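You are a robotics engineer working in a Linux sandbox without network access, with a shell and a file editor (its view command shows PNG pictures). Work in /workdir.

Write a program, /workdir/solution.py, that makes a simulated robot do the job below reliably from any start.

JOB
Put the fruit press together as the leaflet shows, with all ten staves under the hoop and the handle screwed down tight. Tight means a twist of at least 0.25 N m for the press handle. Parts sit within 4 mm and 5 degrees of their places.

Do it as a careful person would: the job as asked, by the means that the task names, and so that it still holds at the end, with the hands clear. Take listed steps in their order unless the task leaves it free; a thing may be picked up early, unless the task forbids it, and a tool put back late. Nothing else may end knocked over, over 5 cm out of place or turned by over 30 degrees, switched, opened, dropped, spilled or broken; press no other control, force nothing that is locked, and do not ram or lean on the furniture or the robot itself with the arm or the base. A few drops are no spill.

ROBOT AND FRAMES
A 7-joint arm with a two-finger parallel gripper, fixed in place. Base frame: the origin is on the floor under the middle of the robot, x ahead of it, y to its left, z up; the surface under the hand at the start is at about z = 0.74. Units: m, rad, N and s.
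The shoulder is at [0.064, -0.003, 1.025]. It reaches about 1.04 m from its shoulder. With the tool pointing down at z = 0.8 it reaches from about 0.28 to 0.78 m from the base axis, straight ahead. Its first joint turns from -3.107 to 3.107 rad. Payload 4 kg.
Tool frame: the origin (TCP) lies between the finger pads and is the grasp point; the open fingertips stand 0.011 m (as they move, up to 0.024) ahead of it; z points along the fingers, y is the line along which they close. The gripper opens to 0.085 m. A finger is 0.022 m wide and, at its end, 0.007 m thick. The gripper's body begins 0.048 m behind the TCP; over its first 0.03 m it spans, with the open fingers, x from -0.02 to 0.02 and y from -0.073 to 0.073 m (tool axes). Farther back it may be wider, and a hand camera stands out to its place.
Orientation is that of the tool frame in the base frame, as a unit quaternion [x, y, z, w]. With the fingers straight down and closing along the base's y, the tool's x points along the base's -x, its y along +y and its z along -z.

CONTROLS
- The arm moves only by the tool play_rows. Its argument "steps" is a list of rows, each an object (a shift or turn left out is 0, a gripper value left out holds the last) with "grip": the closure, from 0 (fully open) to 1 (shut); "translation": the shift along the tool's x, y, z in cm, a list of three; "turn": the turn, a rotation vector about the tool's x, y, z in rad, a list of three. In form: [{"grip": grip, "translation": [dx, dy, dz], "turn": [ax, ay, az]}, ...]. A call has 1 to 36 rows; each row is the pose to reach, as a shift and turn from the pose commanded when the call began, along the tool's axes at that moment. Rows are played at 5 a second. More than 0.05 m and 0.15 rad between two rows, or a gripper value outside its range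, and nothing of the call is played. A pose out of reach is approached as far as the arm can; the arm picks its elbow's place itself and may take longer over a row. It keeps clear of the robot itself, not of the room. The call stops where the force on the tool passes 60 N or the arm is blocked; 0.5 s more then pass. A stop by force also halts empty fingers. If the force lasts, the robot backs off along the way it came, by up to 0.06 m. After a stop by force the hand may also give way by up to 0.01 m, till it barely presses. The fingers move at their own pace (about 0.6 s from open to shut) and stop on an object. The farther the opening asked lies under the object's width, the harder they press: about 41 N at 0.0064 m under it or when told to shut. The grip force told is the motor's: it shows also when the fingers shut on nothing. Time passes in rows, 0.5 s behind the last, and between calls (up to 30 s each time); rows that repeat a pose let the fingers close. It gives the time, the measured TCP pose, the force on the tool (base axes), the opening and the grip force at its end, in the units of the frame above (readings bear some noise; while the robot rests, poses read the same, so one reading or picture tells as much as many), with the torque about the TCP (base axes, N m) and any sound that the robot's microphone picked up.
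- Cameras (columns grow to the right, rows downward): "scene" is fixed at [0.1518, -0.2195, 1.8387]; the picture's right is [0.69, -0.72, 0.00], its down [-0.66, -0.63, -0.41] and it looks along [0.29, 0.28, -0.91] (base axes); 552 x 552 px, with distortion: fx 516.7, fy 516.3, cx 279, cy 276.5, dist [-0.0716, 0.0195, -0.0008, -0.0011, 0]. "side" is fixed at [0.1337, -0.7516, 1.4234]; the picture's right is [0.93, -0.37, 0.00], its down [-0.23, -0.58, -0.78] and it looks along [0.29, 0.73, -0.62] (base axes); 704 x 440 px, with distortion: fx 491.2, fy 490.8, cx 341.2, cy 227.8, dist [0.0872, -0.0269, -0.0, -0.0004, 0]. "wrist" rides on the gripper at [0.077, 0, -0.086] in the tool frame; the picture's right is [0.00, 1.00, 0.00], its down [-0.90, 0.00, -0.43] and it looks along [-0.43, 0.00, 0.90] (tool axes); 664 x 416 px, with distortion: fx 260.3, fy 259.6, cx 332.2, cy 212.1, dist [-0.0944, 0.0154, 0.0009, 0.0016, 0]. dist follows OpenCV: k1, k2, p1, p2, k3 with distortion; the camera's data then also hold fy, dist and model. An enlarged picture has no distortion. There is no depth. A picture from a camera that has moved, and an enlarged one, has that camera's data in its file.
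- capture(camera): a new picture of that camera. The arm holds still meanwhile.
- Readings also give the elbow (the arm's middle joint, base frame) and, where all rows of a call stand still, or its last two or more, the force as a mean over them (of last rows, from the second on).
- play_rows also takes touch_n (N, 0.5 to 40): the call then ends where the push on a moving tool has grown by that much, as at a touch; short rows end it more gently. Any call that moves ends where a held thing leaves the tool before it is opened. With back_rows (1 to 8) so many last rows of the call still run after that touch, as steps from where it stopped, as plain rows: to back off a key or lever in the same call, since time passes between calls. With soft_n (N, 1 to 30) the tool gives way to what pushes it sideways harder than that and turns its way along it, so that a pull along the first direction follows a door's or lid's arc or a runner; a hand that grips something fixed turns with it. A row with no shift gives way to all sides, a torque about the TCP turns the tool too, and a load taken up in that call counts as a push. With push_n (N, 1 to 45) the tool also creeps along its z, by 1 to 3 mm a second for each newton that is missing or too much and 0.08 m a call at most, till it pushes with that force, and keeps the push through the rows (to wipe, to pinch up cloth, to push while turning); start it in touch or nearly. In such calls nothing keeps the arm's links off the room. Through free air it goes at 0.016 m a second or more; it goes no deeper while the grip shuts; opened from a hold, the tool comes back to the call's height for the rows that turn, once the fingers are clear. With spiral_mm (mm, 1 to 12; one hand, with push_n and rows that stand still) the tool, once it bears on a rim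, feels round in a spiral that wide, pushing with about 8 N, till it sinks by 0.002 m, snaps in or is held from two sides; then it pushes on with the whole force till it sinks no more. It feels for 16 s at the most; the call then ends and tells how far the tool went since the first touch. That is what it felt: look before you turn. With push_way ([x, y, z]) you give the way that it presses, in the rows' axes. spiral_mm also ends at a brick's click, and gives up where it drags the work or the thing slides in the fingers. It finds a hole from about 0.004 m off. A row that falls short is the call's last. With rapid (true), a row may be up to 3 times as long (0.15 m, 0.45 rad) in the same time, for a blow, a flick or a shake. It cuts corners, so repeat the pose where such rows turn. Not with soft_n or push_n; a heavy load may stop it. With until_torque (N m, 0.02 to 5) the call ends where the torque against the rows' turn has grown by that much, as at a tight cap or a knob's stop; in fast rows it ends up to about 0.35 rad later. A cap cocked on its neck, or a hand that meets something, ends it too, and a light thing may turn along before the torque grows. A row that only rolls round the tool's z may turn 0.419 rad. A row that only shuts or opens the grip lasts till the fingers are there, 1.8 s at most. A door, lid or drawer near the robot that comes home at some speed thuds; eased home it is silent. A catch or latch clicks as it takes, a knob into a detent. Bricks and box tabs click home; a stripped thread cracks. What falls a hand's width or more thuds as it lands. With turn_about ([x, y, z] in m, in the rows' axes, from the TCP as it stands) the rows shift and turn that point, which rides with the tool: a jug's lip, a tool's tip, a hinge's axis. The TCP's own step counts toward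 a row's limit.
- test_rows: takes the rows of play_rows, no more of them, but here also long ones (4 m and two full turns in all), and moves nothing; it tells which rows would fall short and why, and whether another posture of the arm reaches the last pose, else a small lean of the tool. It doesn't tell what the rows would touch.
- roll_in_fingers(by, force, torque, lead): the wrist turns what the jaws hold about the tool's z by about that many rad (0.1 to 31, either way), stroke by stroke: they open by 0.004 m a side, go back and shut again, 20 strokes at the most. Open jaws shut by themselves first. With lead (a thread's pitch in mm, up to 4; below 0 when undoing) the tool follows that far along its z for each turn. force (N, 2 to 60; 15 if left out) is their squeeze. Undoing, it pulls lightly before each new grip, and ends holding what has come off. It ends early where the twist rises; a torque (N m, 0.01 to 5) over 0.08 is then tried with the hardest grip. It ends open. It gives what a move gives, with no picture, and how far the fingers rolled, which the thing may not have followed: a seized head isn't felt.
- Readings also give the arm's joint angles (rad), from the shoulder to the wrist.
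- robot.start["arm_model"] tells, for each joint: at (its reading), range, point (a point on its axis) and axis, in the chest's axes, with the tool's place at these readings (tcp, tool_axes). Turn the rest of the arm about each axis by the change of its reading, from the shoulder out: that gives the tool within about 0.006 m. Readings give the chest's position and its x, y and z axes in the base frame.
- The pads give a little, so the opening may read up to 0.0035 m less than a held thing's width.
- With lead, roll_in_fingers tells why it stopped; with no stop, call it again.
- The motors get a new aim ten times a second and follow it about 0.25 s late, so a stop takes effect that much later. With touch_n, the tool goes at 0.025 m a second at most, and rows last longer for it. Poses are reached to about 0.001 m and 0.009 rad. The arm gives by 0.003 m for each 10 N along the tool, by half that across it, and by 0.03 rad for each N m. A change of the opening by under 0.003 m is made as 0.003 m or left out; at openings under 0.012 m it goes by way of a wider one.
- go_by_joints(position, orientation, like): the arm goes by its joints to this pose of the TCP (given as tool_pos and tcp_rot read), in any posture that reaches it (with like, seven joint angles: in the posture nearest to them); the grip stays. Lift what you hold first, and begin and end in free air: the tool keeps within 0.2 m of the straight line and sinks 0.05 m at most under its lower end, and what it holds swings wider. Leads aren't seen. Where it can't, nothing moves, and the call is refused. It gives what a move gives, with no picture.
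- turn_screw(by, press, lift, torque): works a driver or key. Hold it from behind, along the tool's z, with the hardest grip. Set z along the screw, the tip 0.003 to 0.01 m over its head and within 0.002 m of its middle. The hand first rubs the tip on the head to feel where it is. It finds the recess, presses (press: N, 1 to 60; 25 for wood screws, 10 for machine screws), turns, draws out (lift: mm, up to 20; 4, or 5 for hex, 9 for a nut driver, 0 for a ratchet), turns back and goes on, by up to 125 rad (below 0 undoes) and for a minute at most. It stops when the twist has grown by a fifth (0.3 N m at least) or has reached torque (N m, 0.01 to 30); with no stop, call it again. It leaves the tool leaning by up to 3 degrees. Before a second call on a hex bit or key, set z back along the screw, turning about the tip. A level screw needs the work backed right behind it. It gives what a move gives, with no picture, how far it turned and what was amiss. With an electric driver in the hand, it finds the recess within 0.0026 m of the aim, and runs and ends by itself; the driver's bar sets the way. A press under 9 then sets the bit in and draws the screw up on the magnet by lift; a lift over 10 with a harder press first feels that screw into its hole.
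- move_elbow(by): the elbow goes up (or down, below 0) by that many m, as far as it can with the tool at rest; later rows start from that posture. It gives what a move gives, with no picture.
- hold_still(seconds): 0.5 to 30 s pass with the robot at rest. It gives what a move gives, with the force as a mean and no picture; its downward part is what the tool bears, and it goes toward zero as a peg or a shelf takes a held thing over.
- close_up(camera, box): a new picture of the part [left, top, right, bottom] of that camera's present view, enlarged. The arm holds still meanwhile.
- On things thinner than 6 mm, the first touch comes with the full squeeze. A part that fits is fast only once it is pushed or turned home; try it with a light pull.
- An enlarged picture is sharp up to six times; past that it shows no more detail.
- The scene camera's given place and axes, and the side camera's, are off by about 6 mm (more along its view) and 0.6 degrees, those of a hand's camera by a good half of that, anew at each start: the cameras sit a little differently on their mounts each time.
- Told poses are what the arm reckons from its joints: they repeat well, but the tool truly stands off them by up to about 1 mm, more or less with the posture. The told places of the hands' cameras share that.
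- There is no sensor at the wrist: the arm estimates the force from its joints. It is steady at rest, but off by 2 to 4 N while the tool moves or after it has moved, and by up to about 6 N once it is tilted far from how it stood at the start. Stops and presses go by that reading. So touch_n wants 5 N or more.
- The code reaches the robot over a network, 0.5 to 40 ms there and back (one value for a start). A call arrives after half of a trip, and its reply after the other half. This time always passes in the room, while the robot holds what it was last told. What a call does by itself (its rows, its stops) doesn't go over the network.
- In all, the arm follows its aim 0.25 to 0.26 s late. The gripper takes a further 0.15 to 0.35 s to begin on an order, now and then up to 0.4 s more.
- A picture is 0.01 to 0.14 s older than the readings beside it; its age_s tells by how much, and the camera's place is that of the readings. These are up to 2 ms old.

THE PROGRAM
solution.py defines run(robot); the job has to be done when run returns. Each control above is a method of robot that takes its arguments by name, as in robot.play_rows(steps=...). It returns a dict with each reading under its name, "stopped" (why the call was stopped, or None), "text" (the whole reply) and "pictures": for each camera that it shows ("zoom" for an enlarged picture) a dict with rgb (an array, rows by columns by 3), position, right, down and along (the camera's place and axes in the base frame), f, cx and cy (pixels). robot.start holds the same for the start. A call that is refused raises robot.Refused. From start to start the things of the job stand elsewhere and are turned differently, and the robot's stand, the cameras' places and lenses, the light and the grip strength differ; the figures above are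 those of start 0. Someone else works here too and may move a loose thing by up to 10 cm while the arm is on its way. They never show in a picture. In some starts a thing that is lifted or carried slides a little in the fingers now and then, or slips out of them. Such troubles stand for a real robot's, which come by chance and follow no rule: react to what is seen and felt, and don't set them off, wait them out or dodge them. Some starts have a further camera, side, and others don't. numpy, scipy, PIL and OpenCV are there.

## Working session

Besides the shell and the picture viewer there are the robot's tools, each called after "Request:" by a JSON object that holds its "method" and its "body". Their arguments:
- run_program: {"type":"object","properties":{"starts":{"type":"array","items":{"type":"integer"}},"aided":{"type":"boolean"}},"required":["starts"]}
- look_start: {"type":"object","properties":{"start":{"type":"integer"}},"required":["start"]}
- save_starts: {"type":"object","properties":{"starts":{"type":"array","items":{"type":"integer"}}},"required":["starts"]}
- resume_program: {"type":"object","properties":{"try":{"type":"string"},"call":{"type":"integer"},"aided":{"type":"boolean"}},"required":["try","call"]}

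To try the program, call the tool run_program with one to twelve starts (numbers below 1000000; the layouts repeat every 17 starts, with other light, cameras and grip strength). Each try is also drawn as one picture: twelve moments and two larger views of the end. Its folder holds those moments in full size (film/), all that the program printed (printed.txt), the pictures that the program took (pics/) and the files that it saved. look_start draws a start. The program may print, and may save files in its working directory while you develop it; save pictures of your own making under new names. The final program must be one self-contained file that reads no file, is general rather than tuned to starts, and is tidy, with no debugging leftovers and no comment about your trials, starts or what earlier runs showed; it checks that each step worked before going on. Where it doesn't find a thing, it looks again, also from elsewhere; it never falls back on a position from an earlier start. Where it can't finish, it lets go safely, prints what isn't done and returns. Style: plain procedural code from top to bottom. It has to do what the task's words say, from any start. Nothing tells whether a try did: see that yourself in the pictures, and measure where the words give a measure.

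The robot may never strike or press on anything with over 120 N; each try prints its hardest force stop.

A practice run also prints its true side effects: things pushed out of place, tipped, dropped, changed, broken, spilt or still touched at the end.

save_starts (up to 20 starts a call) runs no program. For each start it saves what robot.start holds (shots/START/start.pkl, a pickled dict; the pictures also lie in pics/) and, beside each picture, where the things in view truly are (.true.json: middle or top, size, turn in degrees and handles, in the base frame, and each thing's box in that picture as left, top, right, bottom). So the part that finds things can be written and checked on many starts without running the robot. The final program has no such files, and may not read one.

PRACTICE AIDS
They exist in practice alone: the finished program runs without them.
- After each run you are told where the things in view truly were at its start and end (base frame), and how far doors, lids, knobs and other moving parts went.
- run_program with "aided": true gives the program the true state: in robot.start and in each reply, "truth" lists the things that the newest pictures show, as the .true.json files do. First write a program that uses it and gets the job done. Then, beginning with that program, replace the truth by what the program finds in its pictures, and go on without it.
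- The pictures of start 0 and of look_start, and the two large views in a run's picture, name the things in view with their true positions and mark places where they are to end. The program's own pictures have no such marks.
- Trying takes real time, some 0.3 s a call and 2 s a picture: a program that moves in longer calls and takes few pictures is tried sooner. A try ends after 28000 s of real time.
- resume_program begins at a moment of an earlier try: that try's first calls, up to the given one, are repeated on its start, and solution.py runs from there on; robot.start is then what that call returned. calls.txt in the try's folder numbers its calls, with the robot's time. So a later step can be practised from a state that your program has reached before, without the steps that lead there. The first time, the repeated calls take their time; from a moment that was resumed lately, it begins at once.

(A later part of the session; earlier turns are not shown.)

```bash
cd /workdir/dev && cat src/50_* src/55_*
```

```text
# ------------------------------------------------------------------ survey

CELL, MAP_CORNER, MAP_SIZE = 0.002, np.array([0.08, -0.75]), (520, 780)


def cell_points(rows, columns, height):
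    return np.c_[MAP_CORNER + CELL * np.c_[columns, rows], np.full(len(rows), state.table + height)]


def flatten(view, height):
    """A picture laid onto a level plane at a height above the table, and the cells that it covers."""
    camera = camera_of(view)
    lens = np.array([[view.focal, 0, view.centre[0]], [0, view.focal, view.centre[1]], [0, 0, 1]])
    corner = np.r_[MAP_CORNER, state.table + height] - camera.position
    warp = lens @ camera.axes.T @ np.column_stack([[CELL, 0, 0], [0, CELL, 0], corner])
    flat = cv2.warpPerspective(view.image, warp, MAP_SIZE, flags=cv2.INTER_LINEAR | cv2.WARP_INVERSE_MAP)
    rows, columns = np.ogrid[:MAP_SIZE[1], :MAP_SIZE[0]]
    ahead = warp[2, 0] * columns + warp[2, 1] * rows + warp[2, 2] > 0.05
    near = np.hypot(corner[0] + CELL * columns, corner[1] + CELL * rows) < -1.1 * corner[2]
    return flat, (cv2.erode(flat[..., 0], np.ones((5, 5))) > 1.9) & ahead & near


def table_colour(views):
    flats = [flatten(view, 0.0) for view in views]
    middle = norm(cell_points(*np.indices(MAP_SIZE[::-1]).reshape(2, -1), 0.0)[:, :2] - [0.6, 0.0]) < 0.35
    return np.median(np.vstack([flat[covered & middle.reshape(covered.shape)] for flat, covered in flats]), 0)


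def has_tint(pixels, tint):
    red, green, blue = np.moveaxis(2 * np.log(np.maximum(pixels, 1) / state.white), -1, 0)
    colour = np.stack([red - green, green - blue, green], -1)
    return ((colour > tint[0]) & (colour < tint[1])).all(-1)


def tinted(views, points, tint):
    """For each point, the share of its images that have a tint."""
    hits, count = np.zeros((2, len(points)))
    for view in views:
        seen, rows, columns = pixels_of(view, points)
        hits[seen] += has_tint(view.image[rows, columns], tint)
        count += seen
    return hits / (count + 0.5)


def focus(views, height, tint):
    """The colour and the edges that all views agree on at one height."""
    total, count = np.zeros(MAP_SIZE[::-1] + (3,), np.float32), np.zeros(MAP_SIZE[::-1], np.float32)
    for view in views:
        flat, covered = flatten(view, height)
        slopes = doubled_slopes(flat)[covered]
        slopes /= norm(slopes)[:, None] + (5 * view.grain) ** 2
        total[covered] += np.c_[has_tint(flat[covered], tint), slopes]
        count += covered
    return total / (count[..., None] + 0.5)


def rest_on_table(shape, spot, axes):
    """A thing in this attitude with its middle over a spot of the table."""
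    below_middle = spot - axes[:, 2] * [1, 1, 0] * shape.height / 2
    return make_thing(shape, below_middle - UP * min(0.0, (shape.hull @ axes[2]).min()), axes)


def template(shape, axes, height):
    """What a shape in this attitude, resting on the table, looks like at a height."""
    thing = rest_on_table(shape, np.zeros(3), axes)
    points, ways = to_world(thing, shape.edges[:, :3]), shape.edges[:, 3:] @ axes.T
    half = int(abs(points[:, :2]).max() / CELL) + 8
    kernel = np.zeros((2 * half + 1, 2 * half + 1, 3), np.float32)
    level = abs(points[:, 2] - height) < 0.0035
    columns, rows = (np.rint(points[level, :2] / CELL).astype(int) + half).T
    angles = 2 * bearing(ways[level].T)
    np.add.at(kernel, (rows, columns), -np.c_[0 * angles, np.cos(angles), np.sin(angles)] / len(angles))
    rows, columns = np.indices(kernel.shape[:2])
    grid = np.dstack([(columns - half) * CELL, (rows - half) * CELL, np.full(rows.shape, height - 0.001)])
    face = inside(shape, to_local(thing, grid))
    kernel[..., 0] = face / face.sum()
    return kernel


def proposals(views, shape, attitude, height, count):
    """The likeliest places for a shape that rests on the table in an attitude, best first."""
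    plane = focus(views, height, shape.tint)
    step = np.clip(0.009 / np.ptp(shape.hull @ attitude[:2].T, axis=0).max(), 0.06, 0.2)
    best, yaws = np.zeros((2, *plane.shape[:2]), np.float32)
    for yaw in np.arange(0, shape.period or step, step):
        kernel = template(shape, turn(UP * yaw) @ attitude, height)
        colour, *edges = (cv2.filter2D(plane[..., k], -1, kernel[..., k]) for k in range(3))
        scores = colour ** 2 * (edges[0] + edges[1])
        yaws[scores > best] = yaw
        best = np.maximum(best, scores)
    rows, columns = np.nonzero((best == cv2.dilate(best, np.ones((13, 13)))) & (best > 0.01))
    spots = cell_points(rows, columns, 0.0)
    things = (rest_on_table(shape, spots[k], turn(UP * yaws[rows[k], columns[k]]) @ attitude)
              for k in np.argsort(-best[rows, columns]))
    return list(islice(filterfalse(overlaps, things), count))


def survey(shift=0.0):
    """Pictures of the whole table, from an inner and an outer arc."""
    side = 1 if state.position[1] > 0 else -1
    inner = [(side * azimuth + shift, 0.39, 0.0) for azimuth in (0.9, 0.3, -0.3, -0.9)]
    outer = [(side * azimuth + shift, 0.47, 0.5) for azimuth in (-0.75, -0.25, 0.25, 0.75)]
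    views = []
    for azimuth, radius, pitch in inner + outer:
        position = np.r_[SHOULDER[:2], state.table + 0.41] + radius * heading(azimuth)
        travel(position, hand_axes(azimuth, pitch), FULL_OPENING)
        views += [look(np.tile(state.lens.size, 2) * box) for box in ([0, 0, 0.57, 0.57], [0.43, 0, 1, 0.57])]
    return views


def press_views(pan, margin):
    """Enlarged pictures of the pan from all round."""
    views = []
    for swivel, pitch in ((-2.2, 0.0), (-1.2, 0.5), (-0.5, 0.0), (0.5, 0.5), (1.2, 0.0), (2.2, 0.2)):
        axes = hand_axes(bearing(pan.position - SHOULDER) + swivel, pitch)
        travel(pan.position + (SPINDLE_TOP + 0.058 + margin) * UP - (0.03 + 0.12 * pitch) * axes[:, 0] * [1, 1, 0],
               axes, FULL_OPENING)
        views.append(look_at(pan, margin))
    return views


def find_pan(views):
    """Finds the pan, and takes it as the gauge for the camera's mount and the table's height."""
    state.white = table_colour(views)
    for pan in proposals(views, PAN, np.eye(3), PAN.face, 1):
        locate(views, pan, 0.005, 0.1)
        slack = np.array([0.004, 0.004, 0.004, 0, 0, 0.03])
        if refine(views, pan, level_pivot(pan), slack, np.geomspace(0.005, 0.0005, 16), 0.004) < 0.6:
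            break
        close = press_views(pan, 0.012)
        quality = refine(views + close, pan, level_pivot(pan), slack, np.geomspace(0.004, 0.0003, 14), 0.004)
        dbg('pan', pan.position, bearing(pan.axes[:, 0]), quality, state.mount * 1000)
        if quality > 0.6:
            pan.placed, state.pan, state.things, state.table = True, pan, [pan], pan.position[2]
            state.spout = max(bearing(pan.axes[:, 0]) + (np.arange(10) + 0.5) * np.pi / 5, key=lambda yaw: tinted(
                views, pan.position + 0.05 * UP + np.outer([0.11, 0.115, 0.12], heading(yaw)), GREEN).sum())
            return
    raise Trouble("the pan is not to be seen")


def matched_points(views):
    """Points in space at which features of two pictures meet."""
    sift, marks, points = cv2.SIFT_create(1200), [], [np.zeros((0, 3))]
    for view in views:
        spots, codes = sift.detectAndCompute(cv2.cvtColor(view.rgb, cv2.COLOR_RGB2GRAY), None)
        if len(spots) > 1:
            camera = camera_of(view)
            rays = np.c_[(cv2.KeyPoint_convert(spots) - view.centre) / view.focal, np.ones(len(spots))]
            marks.append((camera.position, unit(rays @ camera.axes.T), codes))
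    for (eye, rays, codes), (other_eye, other_rays, other_codes) in combinations(marks, 2):
        for best, second in cv2.BFMatcher().knnMatch(codes, other_codes, 2):
            if best.distance < 0.75 * second.distance and norm(eye - other_eye) > 0.1:
                both = np.column_stack([rays[best.queryIdx], -other_rays[best.trainIdx]])
                lengths = np.linalg.lstsq(both, other_eye - eye, rcond=None)[0]
                if norm(eye + both @ lengths - other_eye) < 0.0015 and lengths.min() > 0.1:
                    points.append(eye + lengths[0] * both[:, 0])
    return np.vstack(points)


def find_leaflet(views):
    """Points all over the leaflet, which is the steep plane that holds most features."""
    points = matched_points(views)
    points = points[(points[:, 2] > state.table + 0.035) & (norm(points - state.pan.position) > 0.15)]
    if len(points) < 20:
        return np.zeros((0, 3))
    first, second, third = points[np.random.default_rng(0).integers(len(points), size=(3, 2000))]
    normals = unit(np.cross(second - first, third - first))
    on_plane = abs(normals @ points.T - (normals * first).sum(1)[:, None]) < 0.005
    best = np.argmax(on_plane.sum(1) * (abs(normals[:, 2]) < 0.8) * (norm(normals) > 0.5))
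    points, across = points[on_plane[best]], unit(np.cross(normals[best], UP))
    slope = np.cross(across, normals[best])
    middle = np.median(points, 0)
    along = np.sort((points - middle) @ across)
    low, high = max(np.split(along, np.nonzero(np.diff(along) > 0.09)[0] + 1), key=len)[[0, -1]]
    return np.array([middle + a * across + (state.table + z - middle[2]) / slope[2] * slope
                     for a in np.arange(low - 0.04, high + 0.04, 0.01) for z in np.arange(0, 0.32, 0.01)])


def resting_guesses(views, shape, attitude, height):
    """Loose things of a shape that may rest on the table in an attitude."""
    guesses = proposals(views, shape, attitude, height, 2 * unseen(shape) + 3)
    for thing in guesses:
        thing.quality, thing.resting = locate(views, thing, 0.003, 0.12), True
    dbg(shape.name, height, np.sort([thing.quality for thing in guesses])[::-1].round(2)[:12])
    return guesses


def close_views(thing):
    """Enlarged pictures of a thing from two sides."""
    offset, views = middle_of(thing) - SHOULDER, []
    radius = np.clip(norm(offset[:2]) - 0.1, 0.36, 0.6)
    for side in (-1, 1):
        position = np.r_[SHOULDER[:2], state.table + 0.28] + radius * heading(bearing(offset) + side * 0.12 / radius)
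        way = middle_of(thing) - position
        travel(position, hand_axes(bearing(way), np.clip(np.arctan2(norm(way[:2]) - 0.08, 0.36) + 0.1, 0, 0.7)),
               FULL_OPENING)
        views.append(look_at(thing, 0.025))
    return views


def accept(guesses, least):
    """Takes the best guesses for things.

    One that has fallen, fits less than well, or is where the hand has been before gets a closer look first.
    """
    checked = []
    while guesses := [thing for thing in guesses
                      if thing.quality > least and unseen(thing.shape) and not overlaps(thing)]:
        best = max(guesses, key=lambda thing: thing.quality + 0.04 * thing.resting)
        place = middle_of(best)
        plain = stands(best) and best.quality > 0.72 and all(norm(place - old) > 0.02 for old in state.visited)
        if plain or id(best) in checked:
            state.things.append(best)
            continue
        views = close_views(best)
        dbg_state('confirm', best)
        for thing in guesses:
            if norm(middle_of(thing) - place) < 0.025:
                quality = locate(views, thing, 0.003, 0.05) if thing.resting else settle(views, thing)
                dbg('confirm', thing.shape.name, middle_of(thing), thing.axes[2], thing.resting, round(thing.quality, 2), round(quality, 2))
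                needed = (0.78 if thing.shape is STAVE else 0.68) - 0.04 * min(state.misses, 3)
                thing.quality = quality if quality > needed else 0.0
                checked.append(id(thing))


def find_arrived(views, shape):
    """Finds a part that has dropped into its place by itself."""
    for goal in goals_on_press(shape)[:12 if shape.period else 1]:
        thing = make_thing(shape, goal.position, goal.axes)
        if is_at(views, thing, goal):
            thing.placed = True
            state.things.append(thing)
            return


def unseen(shape):
    return shape.count - sum(thing.shape is shape for thing in state.things)


def unknown_wood(views, margin):
    """Wooden things on the table that lie more than a margin from all known ones."""
    wood = cell_points(*(2 * np.array(np.nonzero(focus(views, 0.02, WOOD)[::2, ::2, 0] > 0.7))), 0.024)
    return wood[level_distance(hulls(state.things), wood) > margin]


def map_clutter(views):
    """Notes what else stands in the hand's way: the leaflet, the pan's wall and spout, and unknown wooden things."""
    rim = np.vstack([outline(rectangle(0.016, 0.013, 0.056, 0.11)), circle(0.096, 0.056)])[:, :3]
    skirt = [state.pan.position + rim @ turn(UP * state.spout).T - drop * UP for drop in np.arange(0, 0.05, 0.012)]
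    state.clutter = np.vstack([unknown_wood(views, 0.014), *skirt, find_leaflet(views)])


def overlaps(thing):
    """Whether a thing would take up the room of the table or of a known thing."""
    return to_world(thing, thing.shape.core)[:, 2].min() < state.table - 0.006 or any(
        inside(one.shape, to_local(one, to_world(other, other.shape.core))).mean() > 0.1
        for known in state.things if norm(known.position - thing.position) < 0.25
        for one, other in ((thing, known), (known, thing)))


# ------------------------------------------------------------ fallen parts

VOXEL, SPACE_CORNER, SPACE_SIZE = 0.003, np.array([0.15, -0.68, -0.003]), np.array([300, 454, 66])
ON_ITS_SIDE = turn([0.0, np.pi / 2, 0.0])


def voxel_points(voxels):
    return (SPACE_CORNER + state.table * UP + VOXEL * voxels).astype(np.float32)


def in_batches(function, size, *arrays):
    return np.concatenate([function(*(array[k:k + size] for array in arrays)) for k in range(0, len(arrays[0]), size)])


def unexplained_edges(view):
    """A picture's edges, weak and strong alike, but for those of known things; blurred a little."""
    field = (view.slopes / (norm(view.slopes)[..., None] + (3 * view.grain) ** 2)).astype(np.float32)
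    for thing in state.things:
        points = visible_edges(view, thing)[0]
        for column, row in project(view, points[tinted([view], points, thing.shape.tint) > 0]):
            cv2.circle(field, (round(column), round(row)), round(0.007 * view.focal), 0, -1)
    return cv2.GaussianBlur(field, (0, 0), 0.003 * view.focal)


def edge_tensors(views, points):
    """For each point a matrix A; d A d is large if the views agree on an edge there that runs along d."""
    total, count = np.zeros((len(points), 3, 3), np.float32), np.zeros(len(points), np.float32)
    for view in views:
        camera, (seen, rows, columns) = camera_of(view), pixels_of(view, points)
        field = unexplained_edges(view)[rows, columns]
        rays = unit(points[seen] - camera.position)
        across = unit(np.cross(rays, heading(bearing(field.T) / 2 + np.pi / 2) @ camera.axes.T))
        for sign, way in ((1, np.cross(across, rays)), (-1, across)):
            way = (way * np.sqrt(norm(field))[:, None]).astype(np.float32)
            total[seen] += sign * way[:, :, None] * way[:, None]
        count += seen
    return total / (count[:, None, None] + 0.5)


def unexplained_space(views, tint, reach):
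    """The colour and the edges in the voxels of a tint within reach of the pan, but for those of known things."""
    coarse = voxel_points(2 * np.indices(SPACE_SIZE // 2, np.int16).reshape(3, -1).T + 0.5)
    off_pan = norm((coarse - state.pan.position)[:, :2])
    wanted = (off_pan < 0.13) | (off_pan < reach) & (coarse[:, 2] < state.table + 0.1)
    wanted[wanted] = in_batches(lambda points: tinted(views, points, tint) > 0.5, 200000, coarse[wanted])
    wanted[wanted] = level_distance(state.foreign, coarse[wanted]) > 0.03
    voxels = np.argwhere(np.kron(binary_dilation(wanted.reshape(SPACE_SIZE // 2)), np.ones((2, 2, 2), bool)))
    for thing in state.things:
        voxels = voxels[~inside(thing.shape, to_local(thing, voxel_points(voxels)))]
    index = np.zeros(SPACE_SIZE, np.int32)
    index[tuple(voxels.T)] = 1 + np.arange(len(voxels))
    points = voxel_points(np.vstack([-SPACE_SIZE, voxels]))
    return SimpleNamespace(points=points, index=index, tints=tinted(views, points, tint),
                           tensors=edge_tensors(views, points))


def likeness(space, shape, positions, attitudes):
    """How well each of many poses of a shape fits the edges and the colour in space."""
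    def cells(points):
        voxels = (positions[:, None] + points @ attitudes.swapaxes(1, 2) - voxel_points(0)) / VOXEL
        return space.index[tuple(np.clip(voxels + 0.5, 0, SPACE_SIZE - 1).astype(int).T)].T

    marks = shape.edges[np.linspace(0, len(shape.edges) - 1, 56).astype(int)]
    ways = marks[:, 3:] @ attitudes.swapaxes(1, 2)
    edges = np.einsum("nki,nkij,nkj->n", ways, space.tensors[cells(marks[:, :3])], ways) / len(marks)
    return np.maximum(edges, 0) * space.tints[cells(shape.core[:24])].mean(1)


def random_frames(ways):
    across = unit(np.cross(ways, state.chance.normal(size=ways.shape)))
    return np.stack([ways, across, np.cross(ways, across)], -1).astype(np.float32)


def draw_poses(space, shape, count):
    """Poses that lay some edge of a shape along some edge in space."""
    strengths, ways = np.linalg.eigh(space.tensors)
    weights = np.clip(strengths[:, 2], 0.01, 0.4).astype(float) ** 3
    seeds = state.chance.choice(len(weights), count, p=weights / weights.sum())
    marks = shape.edges[state.chance.integers(len(shape.edges), size=count)]
    attitudes = (random_frames(ways[seeds, :, 2] * state.chance.choice([-1, 1], (count, 1)))
                 @ random_frames(marks[:, 3:]).swapaxes(1, 2))
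    return space.points[seeds] - (attitudes @ marks[:, :3, None])[..., 0], attitudes


def by_merit(scores, places, discount):
    """The order from best to worst, with a discount for each better one at about the same place."""
    cells = np.floor(places / 0.04) @ [1, 100, 10000]
    order = np.lexsort((-scores, cells))
    rivals = np.arange(len(order)) - np.searchsorted(cells[order], cells[order])
    return order[np.argsort(-scores[order] * discount ** rivals)]


def likely_poses(space, shape):
    """Draws many poses, and lets the better ones climb to the best fit near them."""
    positions, attitudes = draw_poses(space, shape, 200000)
    scores = in_batches(partial(likeness, space, shape), 4000, positions, attitudes)
    for count, step in zip(np.geomspace(8000, 1000, 50).astype(int), np.geomspace(0.004, 0.001, 50)):
        best = by_merit(scores, positions + shape.height / 2 * attitudes[..., 2], 1 - 20 / count)[:count]
        positions, attitudes, scores = positions[best], attitudes[best], scores[best]
        shifts, turns = state.chance.normal(size=(2, count, 3)) * state.chance.choice([0, step], (2, count, 3))
        turned = attitudes @ turn(turns / lever_arms(shape))
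        moved = positions + (attitudes @ shifts[..., None])[..., 0] + shape.height / 2 * (attitudes - turned)[..., 2]
        gains = in_batches(partial(likeness, space, shape), 4000, moved, turned) - scores
        better = gains > 0
        positions[better], attitudes[better], scores[better] = moved[better], turned[better], (scores + gains)[better]
    things, trees, corners = [], [], shape.hull[::len(shape.hull) // 16]
    for k in np.argsort(-scores):
        thing = make_thing(shape, positions[k], turn(turn_vector(attitudes[k])))
        rivals = [tree for other, tree in zip(things, trees) if norm(middle_of(other) - middle_of(thing)) < 0.03]
        if (len(things) < 24 and len(rivals) < 5 and not overlaps(thing)
                and all(tree.query(to_world(thing, corners))[0].max() > 0.006 for tree in rivals)):
            right_way_up(thing)
            things.append(thing)
            trees.append(cKDTree(hulls([thing])))
    return things


def settle(views, thing):
    """Fits a thing that may lie in any attitude to the pictures; gives the quality of the fit."""
    slack = 0.002 * np.r_[1, 1, 1, 1 / lever_arms(thing.shape)]
    for lengthwise in (0.0, thing.shape.height / 7):
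        pivot = SimpleNamespace(position=middle_of(thing), axes=thing.axes)
        search(views, thing, pivot, np.r_[0, 0, lengthwise, 0, 0, 0] if lengthwise else slack, 0.0007)
        quality = refine(views, thing, pivot, slack, [0.001, 0.0007, 0.0005])
    return quality


def fallen_guesses(views, shape, reach):
    """Loose parts of a shape in any attitude, within reach of the pan."""
    guesses = likely_poses(unexplained_space(views, shape.tint, reach), shape)
    for thing in guesses:
        thing.quality = settle(views, thing)
    dbg('fallen', shape.name, np.round([thing.quality for thing in guesses], 2)[:14])
    if shape is STAVE:
        guesses += resting_guesses(views, shape, ON_ITS_SIDE, 0.012)
        guesses += resting_guesses(views, shape, ON_ITS_SIDE @ turn(UP * np.pi / 2), 0.032)
    return [thing for thing in guesses if level_distance(state.foreign, middle_of(thing)) > 0.03
            and norm((middle_of(thing) - state.pan.position)[:2]) < reach]


def find_fallen(views, reach):
    """Searches for the parts that are still missing, for as long as that turns up more."""
    known = 0
    while known < len(state.things):
        known = len(state.things)
        for shape in filter(unseen, SEARCH_ORDER[:0:-1]):
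            accept(fallen_guesses(views, shape, reach), 0.55)


def find_parts(shift):
    """Finds the parts that are not yet on the press, and looks into the press for any that is missing.

    The first survey also tells over what part of the table the parts are spread, and what wood is not of the job.
    """
    views = survey(shift)
    if not state.pan:
        find_pan(views)
    state.things = [thing for thing in state.things if thing.placed]
    for shape in filter(unseen, SEARCH_ORDER):
        accept(resting_guesses(views, shape, np.eye(3), shape.face), 0.72)
    if parts_to_fit() and unseen(parts_to_fit()[0]):
        find_arrived(views, parts_to_fit()[0])
    for shape in filter(unseen, ASSEMBLY):
        accept(resting_guesses(views, shape, np.eye(3), shape.face), 0.55)
    if not state.spread:
        state.spread, state.foreign = Delaunay(hulls(state.things)[:, :2]), unknown_wood(views, 0.06)
    find_fallen(views, np.inf)
    if any(map(unseen, ASSEMBLY)):
        find_fallen(press_views(state.pan, 0.05), 0.16)
    state.misses = state.misses + 1 if any(map(unseen, ASSEMBLY)) else 0
    map_clutter(views)
```

```bash
cd /workdir/dev && cat src/60_* src/70_* src/90_* hook.py
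```

```text
# ---------------------------------------------------------------- planning

FINGER_ROOM = 0.011


def obstacles(point, without):
    points = np.vstack([state.clutter, hulls(thing for thing in state.things if thing is not without)])
    return points[norm((points - point)[:, :2]) < 0.3]


def clearance(hand, opening, points):
    return distance_to_boxes(hand_boxes(opening), to_local(hand, points)).min(initial=1.0)


def clears_table(hand, opening):
    boxes, slope = hand_boxes(opening), hand.axes[2] * [1, 0, 1]
    lowest = hand.position[2] + (boxes * slope).min(1).sum(1) - boxes[:, 1, 1] * abs(hand.axes[2, 1]) - state.table
    return lowest[0] > 0.0005 and lowest[2:].min() > 0.008


def lean_of(pose):
    return np.arccos(np.clip(-pose.axes[2, 2], -1, 1))


def hand_for(grip, pose):
    """Where the hand has to be so that a thing held in this grip has that pose."""
    axes = pose.axes @ grip.axes.T
    return SimpleNamespace(position=pose.position - axes @ grip.position, axes=axes)


def raised(pose, height):
    return SimpleNamespace(position=pose.position + height * UP, axes=pose.axes)


def holds(shape):
    """The ways to take a shape, in its own axes: (hand's axes, point that the fingers pass, width, depth)."""
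    top, all_round = shape.height * UP, np.arange(24) * np.pi / 12
    if shape is HANDLE:
        return [(hand_axes(yaw), top, 0.032, 0.016) for yaw in (0, np.pi)]
    if shape is HOOP:
        return [(hand_axes(yaw), top + side * 0.072 * heading(yaw + np.pi / 2), 0.014, 0.009)
                for yaw in all_round for side in (-1, 1)]
    if shape is STAVE:
        sides = [(0.0, 0.032, 0.012), (np.pi / 2, 0.012, 0.032), (np.pi, 0.032, 0.012), (-np.pi / 2, 0.012, 0.032)]
        ways = [(hand_axes(yaw), top, width, 0.016) for yaw, width, _ in sides]
    else:
        _, radius, bottom, _ = shape.rings[-1]
        sides = [(yaw, 2 * radius, 0.0) for yaw in all_round if shape.reversible]
        ways = [(hand_axes(yaw), top, 2 * radius, min(shape.height - bottom - 0.0018, 0.016)) for yaw in all_round]
    for yaw, width, thickness in sides:
        for side in (-1, 1):
            sideways = hand_axes(yaw) @ turn([0.0, side * np.pi / 2, 0.0])
            ways += [(sideways, share * top - thickness / 2 * sideways[:, 2], width, depth)
                     for share in (0.16, 0.5, 0.84)
                     for depth in ((min(thickness - 0.0013, 0.018), 0.008) if thickness else (0.012,))]
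    return ways


def grasps(thing):
    """The grasps that the arm can reach and that leave room for the hand, cheapest first."""
    points, own, found = obstacles(thing.position, thing), hulls([thing]), []
    ways = [way for way in holds(thing.shape) if thing.axes[2] @ way[0][:, 2] < -0.5]
    for pitch in np.arange(-0.2, 0.75, 0.1) if stands(thing) else np.arange(-0.7, 1.05, 0.1):
        options = []
        for straight, top, width, depth in ways:
            axes, opening = straight @ turn([0.0, pitch, 0.0]), width + FINGER_ROOM
            sunk = depth - (0.004 if thing.shape is HOOP else 0.011) * abs(np.sin(pitch))
            place = top + 0.25 * sunk * straight[:, 2] + axes[:, 2] * (0.75 * sunk / np.cos(pitch) - fingertip(width))
            hand = SimpleNamespace(position=to_world(thing, place), axes=thing.axes @ axes)
            if (sunk > 0.0015 and clears_table(hand, width) and clearance(hand, opening, own) > 0.001
                    and all(reachable(hand.position + lift * UP, hand.axes) for lift in (0.0, 0.04))):
                room = clearance(hand, opening, points)
                if room > 0.003:
                    cost = (lean_of(hand) / 2 + 60 * max(0.018 - room, 0) + 0.08 * wrist_turn(hand)
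                            + 40 * max(0.0107 - depth, 0) + state.doubt * state.chance.random())
                    options.append(SimpleNamespace(grip=relative(hand, thing), width=width, cost=cost, axes=hand.axes))
        found += sorted(options, key=lambda grasp: grasp.cost)[:8]
    return sorted(found, key=lambda grasp: grasp.cost)


def wrist_turn(hand):
    return abs(posture(hand.position, hand.axes)[6])


def plan(thing, choices, goals):
    """The cheapest grasp and goal that go together, with the height from which the thing is let go."""
    best = None
    for grasp in choices:
        options = []
        for goal in goals if not best or grasp.cost < best.cost else []:
            hand = hand_for(grasp.grip, goal)
            if (lean_of(hand) < goal.most_lean and grasp.width < goal.most_width
                    and clears_table(raised(hand, goal.most_gap), grasp.width)
                    and all(reachable(hand.position + lift * UP, hand.axes) for lift in (0.0, goal.entry + 0.004))):
                spin = norm(turn_vector(hand.axes @ grasp.axes.T))
                options.append((grasp.cost + goal.cost + lean_of(hand) / 2 + 0.05 * spin + 0.08 * wrist_turn(hand),
                                hand, goal))
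        for cost, hand, goal in sorted(options, key=lambda option: option[0])[:8]:
            points = obstacles(goal.position, thing)
            points = points[points[:, 2] > hand.position[2] - 0.08]
            for gap in np.arange(0, goal.most_gap + 1e-6, 0.002):
                if best and cost + 30 * gap >= best.cost:
                    break
                high = raised(hand, gap)
                if clears_table(high, grasp.width) and clearance(high, grasp.width + 0.008, points) > goal.room:
                    best = SimpleNamespace(thing=thing, grasp=grasp, goal=goal, gap=gap, cost=cost + 30 * gap)
    return best


def make_goal(position, axes, entry=0.0, enough=-0.005, most_gap=0.0, room=0.004, **others):
    """A place for a thing.

    The thing enters it from so high above, and is safe once it has sunk by
    enough; the hand may let go short of the place by a gap.
    """
    others = {"on_press": True, "most_lean": 1.05, "most_width": FULL_OPENING,
              "cost": state.doubt * state.chance.random(), **others}
    return SimpleNamespace(position=position, axes=axes, entry=entry, enough=enough, most_gap=most_gap, room=room,
                           **others)


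def on_press(shape):
    return [thing for thing in state.things if thing.placed and thing.shape is shape]


def stack_height():
    return PAN_FLOOR + sum(thing.shape.height for shape in (PLATE, DISC, BLOCK, COLLAR) for thing in on_press(shape))


def goals_on_press(shape):
    if shape is STAVE:
        goals = []
        for k in range(2, 7) if len(on_press(STAVE)) < 5 else range(7, 12):
            yaw = state.spout + (k + 0.5) * np.pi / 5
            pocket = state.pan.position + POCKET_RADIUS * heading(yaw) + (PAN_FLOOR - POCKET_DEPTH) * UP
            if not overlaps(make_thing(STAVE, pocket, turn(UP * yaw))):
                goals += [make_goal(pocket, turn(UP * (yaw + flip)), POCKET_DEPTH, 0.011,
                                    most_lean=0.32, most_width=0.02) for flip in (0, np.pi)]
        return goals
    if shape is HOOP:
        height, limits = PAN_FLOOR - POCKET_DEPTH + STAVE.height - 0.014, (0.014, 0.005, 0.006, 0.0005)
    elif shape is HANDLE:
        height, limits = SPINDLE_TOP - THREAD_START, (THREAD_START, 0.0045, 0.0, 0.004)
    else:
        height, limits = stack_height(), (SPINDLE_TOP - stack_height(), 0.011, 0.06, 0.006)
    return [make_goal(state.pan.position + height * UP, turn(UP * k * np.pi / 12), *limits) for k in range(24)]


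def goals_on_table(thing, lying=False):
    """Roomy spots within easy reach, on the part of the table over which the parts were spread."""
    spots = np.array([[x, y, state.table] for x in np.arange(0.3, 0.72, 0.02) for y in np.arange(-0.5, 0.6, 0.02)])
    spots = spots[state.spread.find_simplex(spots[:, :2]) >= 0]
    rooms = level_distance(np.vstack([state.clutter, hulls(state.things)]), spots)
    rooms -= 0.05 if lying else thing.shape.radius
    costs = (10 * np.maximum(0.07 - rooms, 0) + 9 * (rooms < 0.012)
             + 2 * abs(norm((spots - SHOULDER)[:, :2]) - 0.48) + 0.2 * norm(spots - thing.position))
    goals = []
    while len(goals) < 120 and costs.min() < 9:
        spot, cost = spots[np.argmin(costs)], costs.min()
        costs[norm(spots - spot) < 0.08] = 9
        if lying:
            rolls = np.arange(0, 2 * np.pi, np.pi / 2 if thing.shape.period else np.pi / 6)
            attitudes = [turn(UP * (bearing(spot - SHOULDER) + side)) @ ON_ITS_SIDE @ turn(UP * roll)
                         for side in (-np.pi / 2, np.pi / 2) for roll in rolls]
        else:
            attitudes = [turn(UP * k * np.pi / 6) @ flip for k in range(12)
                         for flip in (np.eye(3), UPSIDE_DOWN)[:1 + (thing.shape.reversible and not stands(thing))]]
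        goals += [make_goal(rest_on_table(thing.shape, spot, axes).position, axes, on_press=False, cost=cost,
                            most_gap=0.004 * (lying or thing.shape is not STAVE)) for axes in attitudes]
    return goals


def plan_drag(thing):
    """The pose in which the shut fingertips can bear on a thing, and the way along which it gets into the open."""
    own, points, options = hulls([thing]), obstacles(thing.position, thing), []
    tree, points = cKDTree(points), points[norm((points - middle_of(thing))[:, :2]) < 0.22]
    ways = []
    for way in 0.06 * heading(np.arange(16) * np.pi / 8):
        rooms = np.array([tree.query(own + share * way)[0].min() for share in np.linspace(0, 1, 7)])
        end = middle_of(thing) + way
        if rooms.min() > min(rooms[0], 0.008) - 0.003:
            ways.append((2 * abs(norm((end - SHOULDER)[:2]) - 0.48) - 20 * np.minimum(rooms, 0.04).mean()
                         + 0.3 * (state.spread.find_simplex(end[:2]) < 0) + state.doubt * state.chance.random()
                         - (thing.shape is not STAVE) * abs(unit(way) @ thing.axes[:, 2]), way))
    for cost, way in sorted(ways, key=lambda option: option[0])[:4]:
        for share, yaw, pitch in product((-0.3, 0, 0.3), np.arange(12) * np.pi / 6, (0.0, 0.3, 0.6)):
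            spot, axes = middle_of(thing) + share * thing.shape.height * thing.axes[:, 2], hand_axes(yaw, pitch)
            spot[2] = own[norm((own - spot)[:, :2]) < 0.02, 2].max(initial=spot[2]) + 0.011 * np.sin(pitch)
            path = [SimpleNamespace(position=spot - fingertip(0.0) * axes[:, 2] + shift, axes=axes)
                    for shift in (0.0, 0.04 * UP, way / 2, way)]
            if all(reachable(hand.position, axes) for hand in path):
                room = min(clearance(hand, 0.0, points) for hand in path)
                if room > 0.003:
                    options.append((cost + pitch / 2 + abs(share) + 60 * max(0.018 - room, 0)
                                    + 0.08 * wrist_turn(path[0]), path[0], way))
    return min(options, key=lambda option: option[0])[1:] if options else None


# ---------------------------------------------------------------- handling

NUDGES = 0.0016 * np.array([[0, 0, 0], [0, 0, 0], [1, 0, 0], [-1, 0, 0], [0, 1, 0], [0, -1, 0]])


def go_to(hand, step=SLOW, **options):
    return move((hand.position, hand.axes, step), **options)


def pick(thing, grasp):
    """Looks at a thing from close above, takes it, and lifts it clear."""
    hover = raised(hand_for(grasp.grip, thing), 0.04)
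    state.visited.append(middle_of(thing))
    travel(hover.position, hover.axes, grasp.width + FINGER_ROOM)
    view = look_at(thing)
    dbg_state('pick', thing); before = thing.position.copy()
    quality = locate([view], thing, 0.005, 0.1)
    dbg('pick', thing.shape.name, before, (thing.position - before) * 1000, round(quality, 2))
    if quality < 0.55:
        raise Trouble(f"the {thing.shape.name} is not where it was seen")
    hand = hand_for(grasp.grip, thing)
    if not move((hand.position + 0.025 * UP, hand.axes, 0.005), (hand.position, hand.axes, 0.005), touch_n=8):
        if state.position[2] - hand.position[2] > 0.002:
            raise Trouble(f"the fingers met something on the way to the {thing.shape.name}")
    set_opening(0.0)
    dbg('grip', state.opening, state.reply['grasp_force'], (state.position - hand.position) * 1000, state.reply['ft_force'])
    if not grasp.width - 0.004 < state.opening < grasp.width + 0.003:
        raise Trouble(f"the fingers did not close on the {thing.shape.name}")
    state.held, state.grip, state.width, thing.placed = thing, grasp.grip, state.opening, False
    if not go_to(raised(state, 0.03), 0.006):
        raise Trouble(f"the {thing.shape.name} does not come free")


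def measure_grip():
    """Sees how the held thing lies in the fingers, in which it may have slid."""
    thing = state.held
    view = look_at(thing)
    pads = SimpleNamespace(position=to_world(state, (fingertip(state.width) - 0.006) * UP), axes=state.axes)
    dbg_state('held', thing); before = relative(pads, thing)
    give = 0.004 if thing.shape is STAVE else 0.015
    fits = []
    for shift, pitch in ((0.0015, 0.02), (0.005, 0.06), (0.01, 0.2), (0.01, 0.2)):
        slack = np.array([shift, 0.0005, shift, give, pitch, give])
        if fits:
            search([view], thing, pads, slack, shift / 8)
        quality = refine([view], thing, pads, slack, [0.001, 0.0007, 0.0005, 0.0004, 0.0003])
        fits.append((quality - 0.04 * len(fits), relative(state, thing)))
    quality, grip = max(fits, key=lambda fit: fit[0])
    if quality > 0.5:
        state.grip = grip
    note(state.reply)
    dbg('held', (relative(pads, thing).position - before.position) * 1000, turn_vector(relative(pads, thing).axes @ before.axes.T), np.round([f[0] for f in fits], 2))
    return quality


def sight_pan():
    """The shift that makes the pan's known place agree with what the camera sees from here."""
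    pan, known = state.pan, state.pan.position.copy()
    slack = np.array([0.001, 0.001, 0, 0, 0, 0])
    quality = refine([look_at(pan)], pan, level_pivot(pan), slack, [0.001, 0.0006, 0.0004])
    shift, pan.position = pan.position - known, known
    dbg('panshift', shift * 1000, round(quality, 2))
    return shift if quality > 0.4 else np.zeros(3)


def lower(goal, gap):
    """Lowers the held thing into its place; where it catches, lifts it, looks again and retries."""
    thing, clear = state.held, goal.entry + 0.005
    for nudge in NUDGES:
        measure_grip()
        hand = hand_for(state.grip, goal)
        if thing.position[2] - goal.position[2] > clear + 0.02:
            go_to(raised(hand, thing.position[2] - goal.position[2]), 0.004)
        if not go_to(raised(hand, clear), 0.005, touch_n=8):
            dbg('caught high', (thing.position - goal.position) * 1000)
            go_to(raised(state, 0.025))
            continue
        aim = SimpleNamespace(position=goal.position + nudge + (sight_pan() if goal.on_press else 0), axes=goal.axes)
        measure_grip()
        hand = hand_for(state.grip, aim)
        dbg('over', (thing.position - aim.position) * 1000, turn_vector(thing.axes @ goal.axes.T))
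        move(*[(hand.position + height * UP, hand.axes, step) for height, step in
               ((clear, 0.002), (max(goal.entry - 0.005, gap), 0.0015), (gap, 0.004))], touch_n=8)
        dbg('down', (thing.position - aim.position) * 1000, turn_vector(thing.axes @ goal.axes.T), state.reply['ft_force'])
        if goal.position[2] + goal.entry - thing.position[2] > goal.enough:
            return
        go_to(raised(state, 0.008), 0.004)
    raise Trouble(f"the {thing.shape.name} does not go into its place")


def put(goal, gap):
    """Takes the held thing to its place, lets go, and sees that it stays there."""
    thing = state.held
    high = raised(hand_for(state.grip, goal), STAVE.height + 0.012 if thing.shape is STAVE else goal.entry + 0.015)
    travel(high.position, high.axes)
    lower(goal, gap)
    state.held = None
    set_opening(state.width + 0.009)
    rise(state.position[2] - state.table + 0.05)
    thing.position, thing.axes = goal.position, goal.axes
    view = look_at(thing)
    dbg_state('after', thing)
    if not is_at([view], thing, goal):
        raise Trouble(f"the {thing.shape.name} is not where it was put")
    thing.placed = goal.on_press
    right_way_up(thing)


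def carry(plans):
    """Carries out the cheapest of some plans; False if there is none."""
    best = min(filter(None, plans), key=lambda each: each.cost, default=None)
    if best:
        dbg('plan', best.thing.shape.name, 'press' if best.goal.on_press else best.goal.position, round(best.cost, 2), 'lean', round(lean_of(best.grasp), 2), round(lean_of(hand_for(best.grasp.grip, best.goal)), 2), 'gap', best.gap, 'width', best.grasp.width)
        dbg_scene()
        pick(best.thing, best.grasp)
        put(best.goal, best.gap)
    return bool(best)


def stand_up(thing):
    """Stands a fallen thing on the table; it may first have to be laid where the hand can tip it."""
    if thing.shape.reversible and not plan(thing, grasps(thing), goals_on_table(thing)):
        carry([plan(thing, grasps(thing), goals_on_table(thing, lying=True))])
    return carry([plan(thing, grasps(thing), goals_on_table(thing))])


def drag(thing):
    """Draws a thing that the fingers can't get round into the open; False if they can't get at it at all."""
    best = plan_drag(thing) if middle_of(thing)[2] < state.table + 0.04 else None
    if not best:
        return False
    hand, way = best
    dbg('drag', thing.shape.name, middle_of(thing), thing.axes[:, 2], way, lean_of(hand))
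    travel(hand.position + 0.04 * UP, hand.axes, 0.0)
    go_to(raised(hand, -0.008), 0.004, touch_n=6)
    dbg('touch', (state.position - hand.position) * 1000, state.reply['ft_force'])
    if state.position[2] < hand.position[2] + 0.008:
        play([(state.position + share * way, state.axes) for share in np.linspace(0, 1, 16)],
             push_n=8, push_way=(-state.axes[2]).tolist())
        thing.position = thing.position + way
    dbg('dragged', (state.position - hand.position) * 1000, state.reply['ft_force'])
    rise(state.position[2] - state.table + 0.05)
    set_opening(FULL_OPENING)
    if locate([look_at(thing, 0.03)], thing, 0.008, 0.3) < 0.7:
        raise Trouble(f"the {thing.shape.name} is not where it was drawn to")
    return True


def make_room(thing):
    """Moves the nearest part that stands in the hand's way to a thing."""
    near = [other for other in state.things if other is not thing and other.shape in ASSEMBLY
            and norm((middle_of(other) - middle_of(thing))[:2]) < 0.09 + other.shape.radius
            and (not other.placed or other.shape is thing.shape is STAVE and not stands(thing))]
    return any(carry([plan(other, grasps(other), goals_on_table(other))])
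               for other in sorted(near, key=lambda other: norm(middle_of(other) - middle_of(thing))))


def fit_part(shape):
    """Takes a loose part of this shape to the press, by way of a handier spot if need be."""
    for _ in range(6):
        fallen = [thing for thing in state.things if not thing.placed and not stands(thing)]
        for thing in sorted(fallen, key=lambda thing: -middle_of(thing)[2]):
            stand_up(thing)
        loose = [thing for thing in state.things if thing.shape is shape and not thing.placed]
        goals = goals_on_press(shape)
        choices = [(thing, grasps(thing)) for thing in loose if goals and stands(thing)]
        if carry([plan(thing, ways, goals) for thing, ways in choices]):
            return
        if not (carry([plan(thing, ways, goals_on_table(thing)) for thing, ways in choices])
                or any(map(drag, loose)) or any(map(make_room, loose))):
            break
    raise Trouble(f"no {shape.name} is to be seen where the hand can get at it")


def set_down(thing):
    """Sets the held thing down on a free spot of the table, however it lies in the fingers."""
    rise(SPINDLE_TOP + 0.125)
    measure_grip()
    grasp = SimpleNamespace(grip=state.grip, width=state.width, axes=state.axes, cost=0.0)
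    best = plan(thing, [grasp], goals_on_table(thing)) or plan(thing, [grasp], goals_on_table(thing, lying=True))
    if best:
        put(best.goal, best.gap)


def free_hand():
    """Sets down whatever the hand still holds, by touch if nothing else serves, and takes the hand up."""
    state.width = note(state.robot.hold_still(seconds=0.5))["width"]
    if state.held and state.opening > 0.005:
        with suppress(Trouble):
            set_down(state.held)
    holding, state.held = state.held and state.opening > 0.005, None
    if holding:
        go_to(raised(state, state.table + 0.025 - state.position[2]), 0.005, touch_n=8)
    if state.reply["grasp_force"] > 5:
        set_opening(state.opening + 0.009)
    rise(SPINDLE_TOP + 0.125)


# -------------------------------------------------------------- the handle

HUB_OPENING = 0.046


def twist(angle, row):
    """Turns the gripped handle, bearing down lightly; True if it resists with the goal torque."""
    count = int(np.ceil(abs(angle) / row))
    rows = [{"turn": [0.0, 0.0, angle * (k + 1) / count]} for k in range(count)]
    reply = note(state.robot.play_rows(steps=rows, push_n=5, until_torque=GOAL_TORQUE))
    dbg('twist', state.position - state.pan.position, bearing(state.axes[:, 0]), reply['ft_torque'], reply['ft_force'], reply['width'], reply.get('heard'))
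    return "torque" in (reply["stopped"] or "")


def sight_handle(handle):
    """Finds which way the handle points, and how high it is on the spindle."""
    view, place = look_at(handle, 0.03), handle.position
    handle.axes = max((turn(UP * yaw) for yaw in np.arange(48) * np.pi / 48),
                      key=lambda axes: tinted([view], place + HANDLE.core @ axes.T, RED).sum())
    slack = np.array([0.001, 0.001, 0.003, 0.02, 0.02, 0.15])
    search([view], handle, level_pivot(handle), slack, 0.0007)
    quality = refine([view], handle, level_pivot(handle), slack, [0.001, 0.0007, 0.0005, 0.0004])
    height, handle.position, handle.axes = handle.position[2], place, turn(UP * bearing(handle.axes[:, 0]))
    dbg('handle', round((height - state.table) * 1000, 1), round(bearing(handle.axes[:, 0]), 3), round(quality, 2))
    if quality < 0.6:
        raise Trouble("the handle is not to be seen on the spindle")
    handle.position = np.r_[place[:2], height]


def grip_on_handle(handle, way):
    """The hand's pose on the handle's hub from which the wrist can turn far that way."""
    start = bearing(handle.position - SHOULDER) + way * 1.2
    return SimpleNamespace(position=handle.position + (HANDLE.height - 0.016 + fingertip(0.032)) * UP,
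                           axes=hand_axes(start + wrap(bearing(handle.axes[:, 0]) - start, np.pi)))


def half_turn(handle, way):
    """Turns the handle by half a turn, clockwise for way 1; True if it resists twice over."""
    hand = grip_on_handle(handle, way)
    if not (go_to(raised(hand, 0.03)) and go_to(hand, 0.005, touch_n=8)):
        raise Trouble("the fingers met something on the way to the handle")
    set_opening(0.0)
    if abs(state.opening - 0.032) > 0.004:
        raise Trouble("the fingers did not close on the handle")
    stroke = min(np.pi, 2.7 + way * posture(hand.position, hand.axes)[6])
    resists = twist(way * stroke, 0.2) and twist(way * 0.6, 0.04)
    set_opening(HUB_OPENING)
    rise(hand.position[2] - state.table + 0.03)
    sight_handle(handle)
    return resists


def screw_down(handle):
    """Screws the handle down until it is tight on the collar; where it binds higher up, backs it off once."""
    hover = raised(grip_on_handle(handle, 1), 0.03)
    travel(hover.position, hover.axes, HUB_OPENING)
    sight_handle(handle)
    for backed_off in (False, True):
        if backed_off:
            half_turn(handle, -1)
            half_turn(handle, -1)
        if not any(half_turn(handle, 1) for _ in range(14)):
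            raise Trouble("the handle turns without getting tight")
        if handle.position[2] - state.table < stack_height() + 0.0025:
            return
    raise Trouble("the handle binds above the collar")


# ----------------------------------------------------------------- the job

def begin(robot):
    state.robot, state.held, state.pan, state.spread, state.things, state.visited = robot, None, None, None, [], []
    state.mount, state.table, state.misses, state.doubt = np.zeros(6), 0.74, 0, 0.0
    state.chance = np.random.default_rng(0)
    note(robot.start)
    picture = robot.start["pictures"]["wrist"]
    state.lens = relative(state, SimpleNamespace(
        position=np.array(picture["position"]),
        axes=np.column_stack([picture["right"], picture["down"], picture["along"]])))
    state.lens.focal, state.lens.centre = picture["f"], np.array([picture["cx"], picture["cy"]])
    state.lens.size = np.array(picture["rgb"].shape[1::-1])


def parts_to_fit():
    return [shape for shape in ASSEMBLY for _ in range(shape.count - len(on_press(shape)))]


def run(robot):
    begin(robot)
    setbacks, least_left, tight = 0, np.inf, False
    while not tight and setbacks < MOST_SETBACKS:
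        try:
            free_hand()
            find_parts(0.15 * (setbacks % 3 - 1) if setbacks else 0.0)
            dbg(save_world())
            while parts_to_fit():
                fit_part(parts_to_fit()[0])
            screw_down(on_press(HANDLE)[0])
            tight = True
        except (Trouble, robot.Refused) as trouble:
            print(f"Setback: {trouble}.")
            dbg('TROUBLE', trouble, state.position, state.opening, state.reply.get('heard')); dbg_look()
            setbacks = setbacks + 1 if len(parts_to_fit()) >= least_left else 1
            least_left = min(least_left, len(parts_to_fit()))
            state.doubt = 0.1 * (setbacks - 1)
    for _ in range(3):
        try:
            free_hand()
            break
        except (Trouble, robot.Refused) as trouble:
            print(f"Setback: {trouble}.")
    if tight:
        print("The press is put together and its handle is tight.")
    else:
        print("Not done:", ", ".join([f"fit {shape.name}" for shape in parts_to_fit()] + ["tighten handle"]))


# ---- development hook
import pickle as _pk, time as _tm
_run = run
_LOG = []
_F = open('dbg.txt', 'w')
class _Spy:
    def __init__(s, r):
        s.r = r; s.start = r.start; s.Refused = r.Refused
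    def __getattr__(s, n):
        f = getattr(s.r, n)
        def g(**k):
            r = f(**k)
            e = {a: b for a, b in r.items() if a != 'pictures'}
            e['pictures'] = {a: {x: y for x, y in b.items() if x != 'rgb'} for a, b in r.get('pictures', {}).items()}
            _LOG.append((n, k, e))
            if r.get('stopped'): print('  [call %d stopped: %s]' % (len(_LOG), r['stopped']), file=_F)
            return r
        return g
def dbg(*a):
    print('%3d %5.1f' % (len(_LOG), state.reply['t']), *a, flush=True, file=_F)
_ST = []
def dbg_state(tag, thing):
    T = state.things + ([] if any(t is thing for t in state.things) else [thing])
    _ST.append(dict(tag=tag, call=len(_LOG), things=[(t.shape.name, t.position.copy(), t.axes.copy(), t.placed) for t in T], index=[t is thing for t in T].index(True), mount=state.mount.copy(), white=state.white, clutter=None))
    _pk.dump(_ST, open('states.pkl', 'wb'))
def save_world():
    _pk.dump(dict(things=[(t.shape.name,t.position,t.axes,t.placed) for t in state.things],clutter=state.clutter,mount=state.mount,white=state.white,spout=state.spout,spread=state.spread.points[np.unique(state.spread.convex_hull)]),open('world_%d.pkl'%len(_LOG),'wb'))
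    return 'world saved'
def dbg_scene():
    state.robot.capture(camera='scene')
def dbg_truth():
    T=[l[2]['truth'] for l in _LOG if 'truth' in l[2]]
    return T[-1] if T else None
def dbg_look():
    dbg_scene()
    look([0,0,664,416])
def run(robot):
    np.set_printoptions(precision=4, suppress=True, linewidth=200)
    t = _tm.time(); c = _tm.process_time()
    try:
        _run(_Spy(robot))
    finally:
        _pk.dump(({a: b for a, b in robot.start.items() if a != 'pictures'}, _LOG), open('log.pkl', 'wb'))
        import resource; print('real %.0f cpu %.0f MB %d' % (_tm.time() - t, _tm.process_time() - c, resource.getrusage(0).ru_maxrss // 1024))
```

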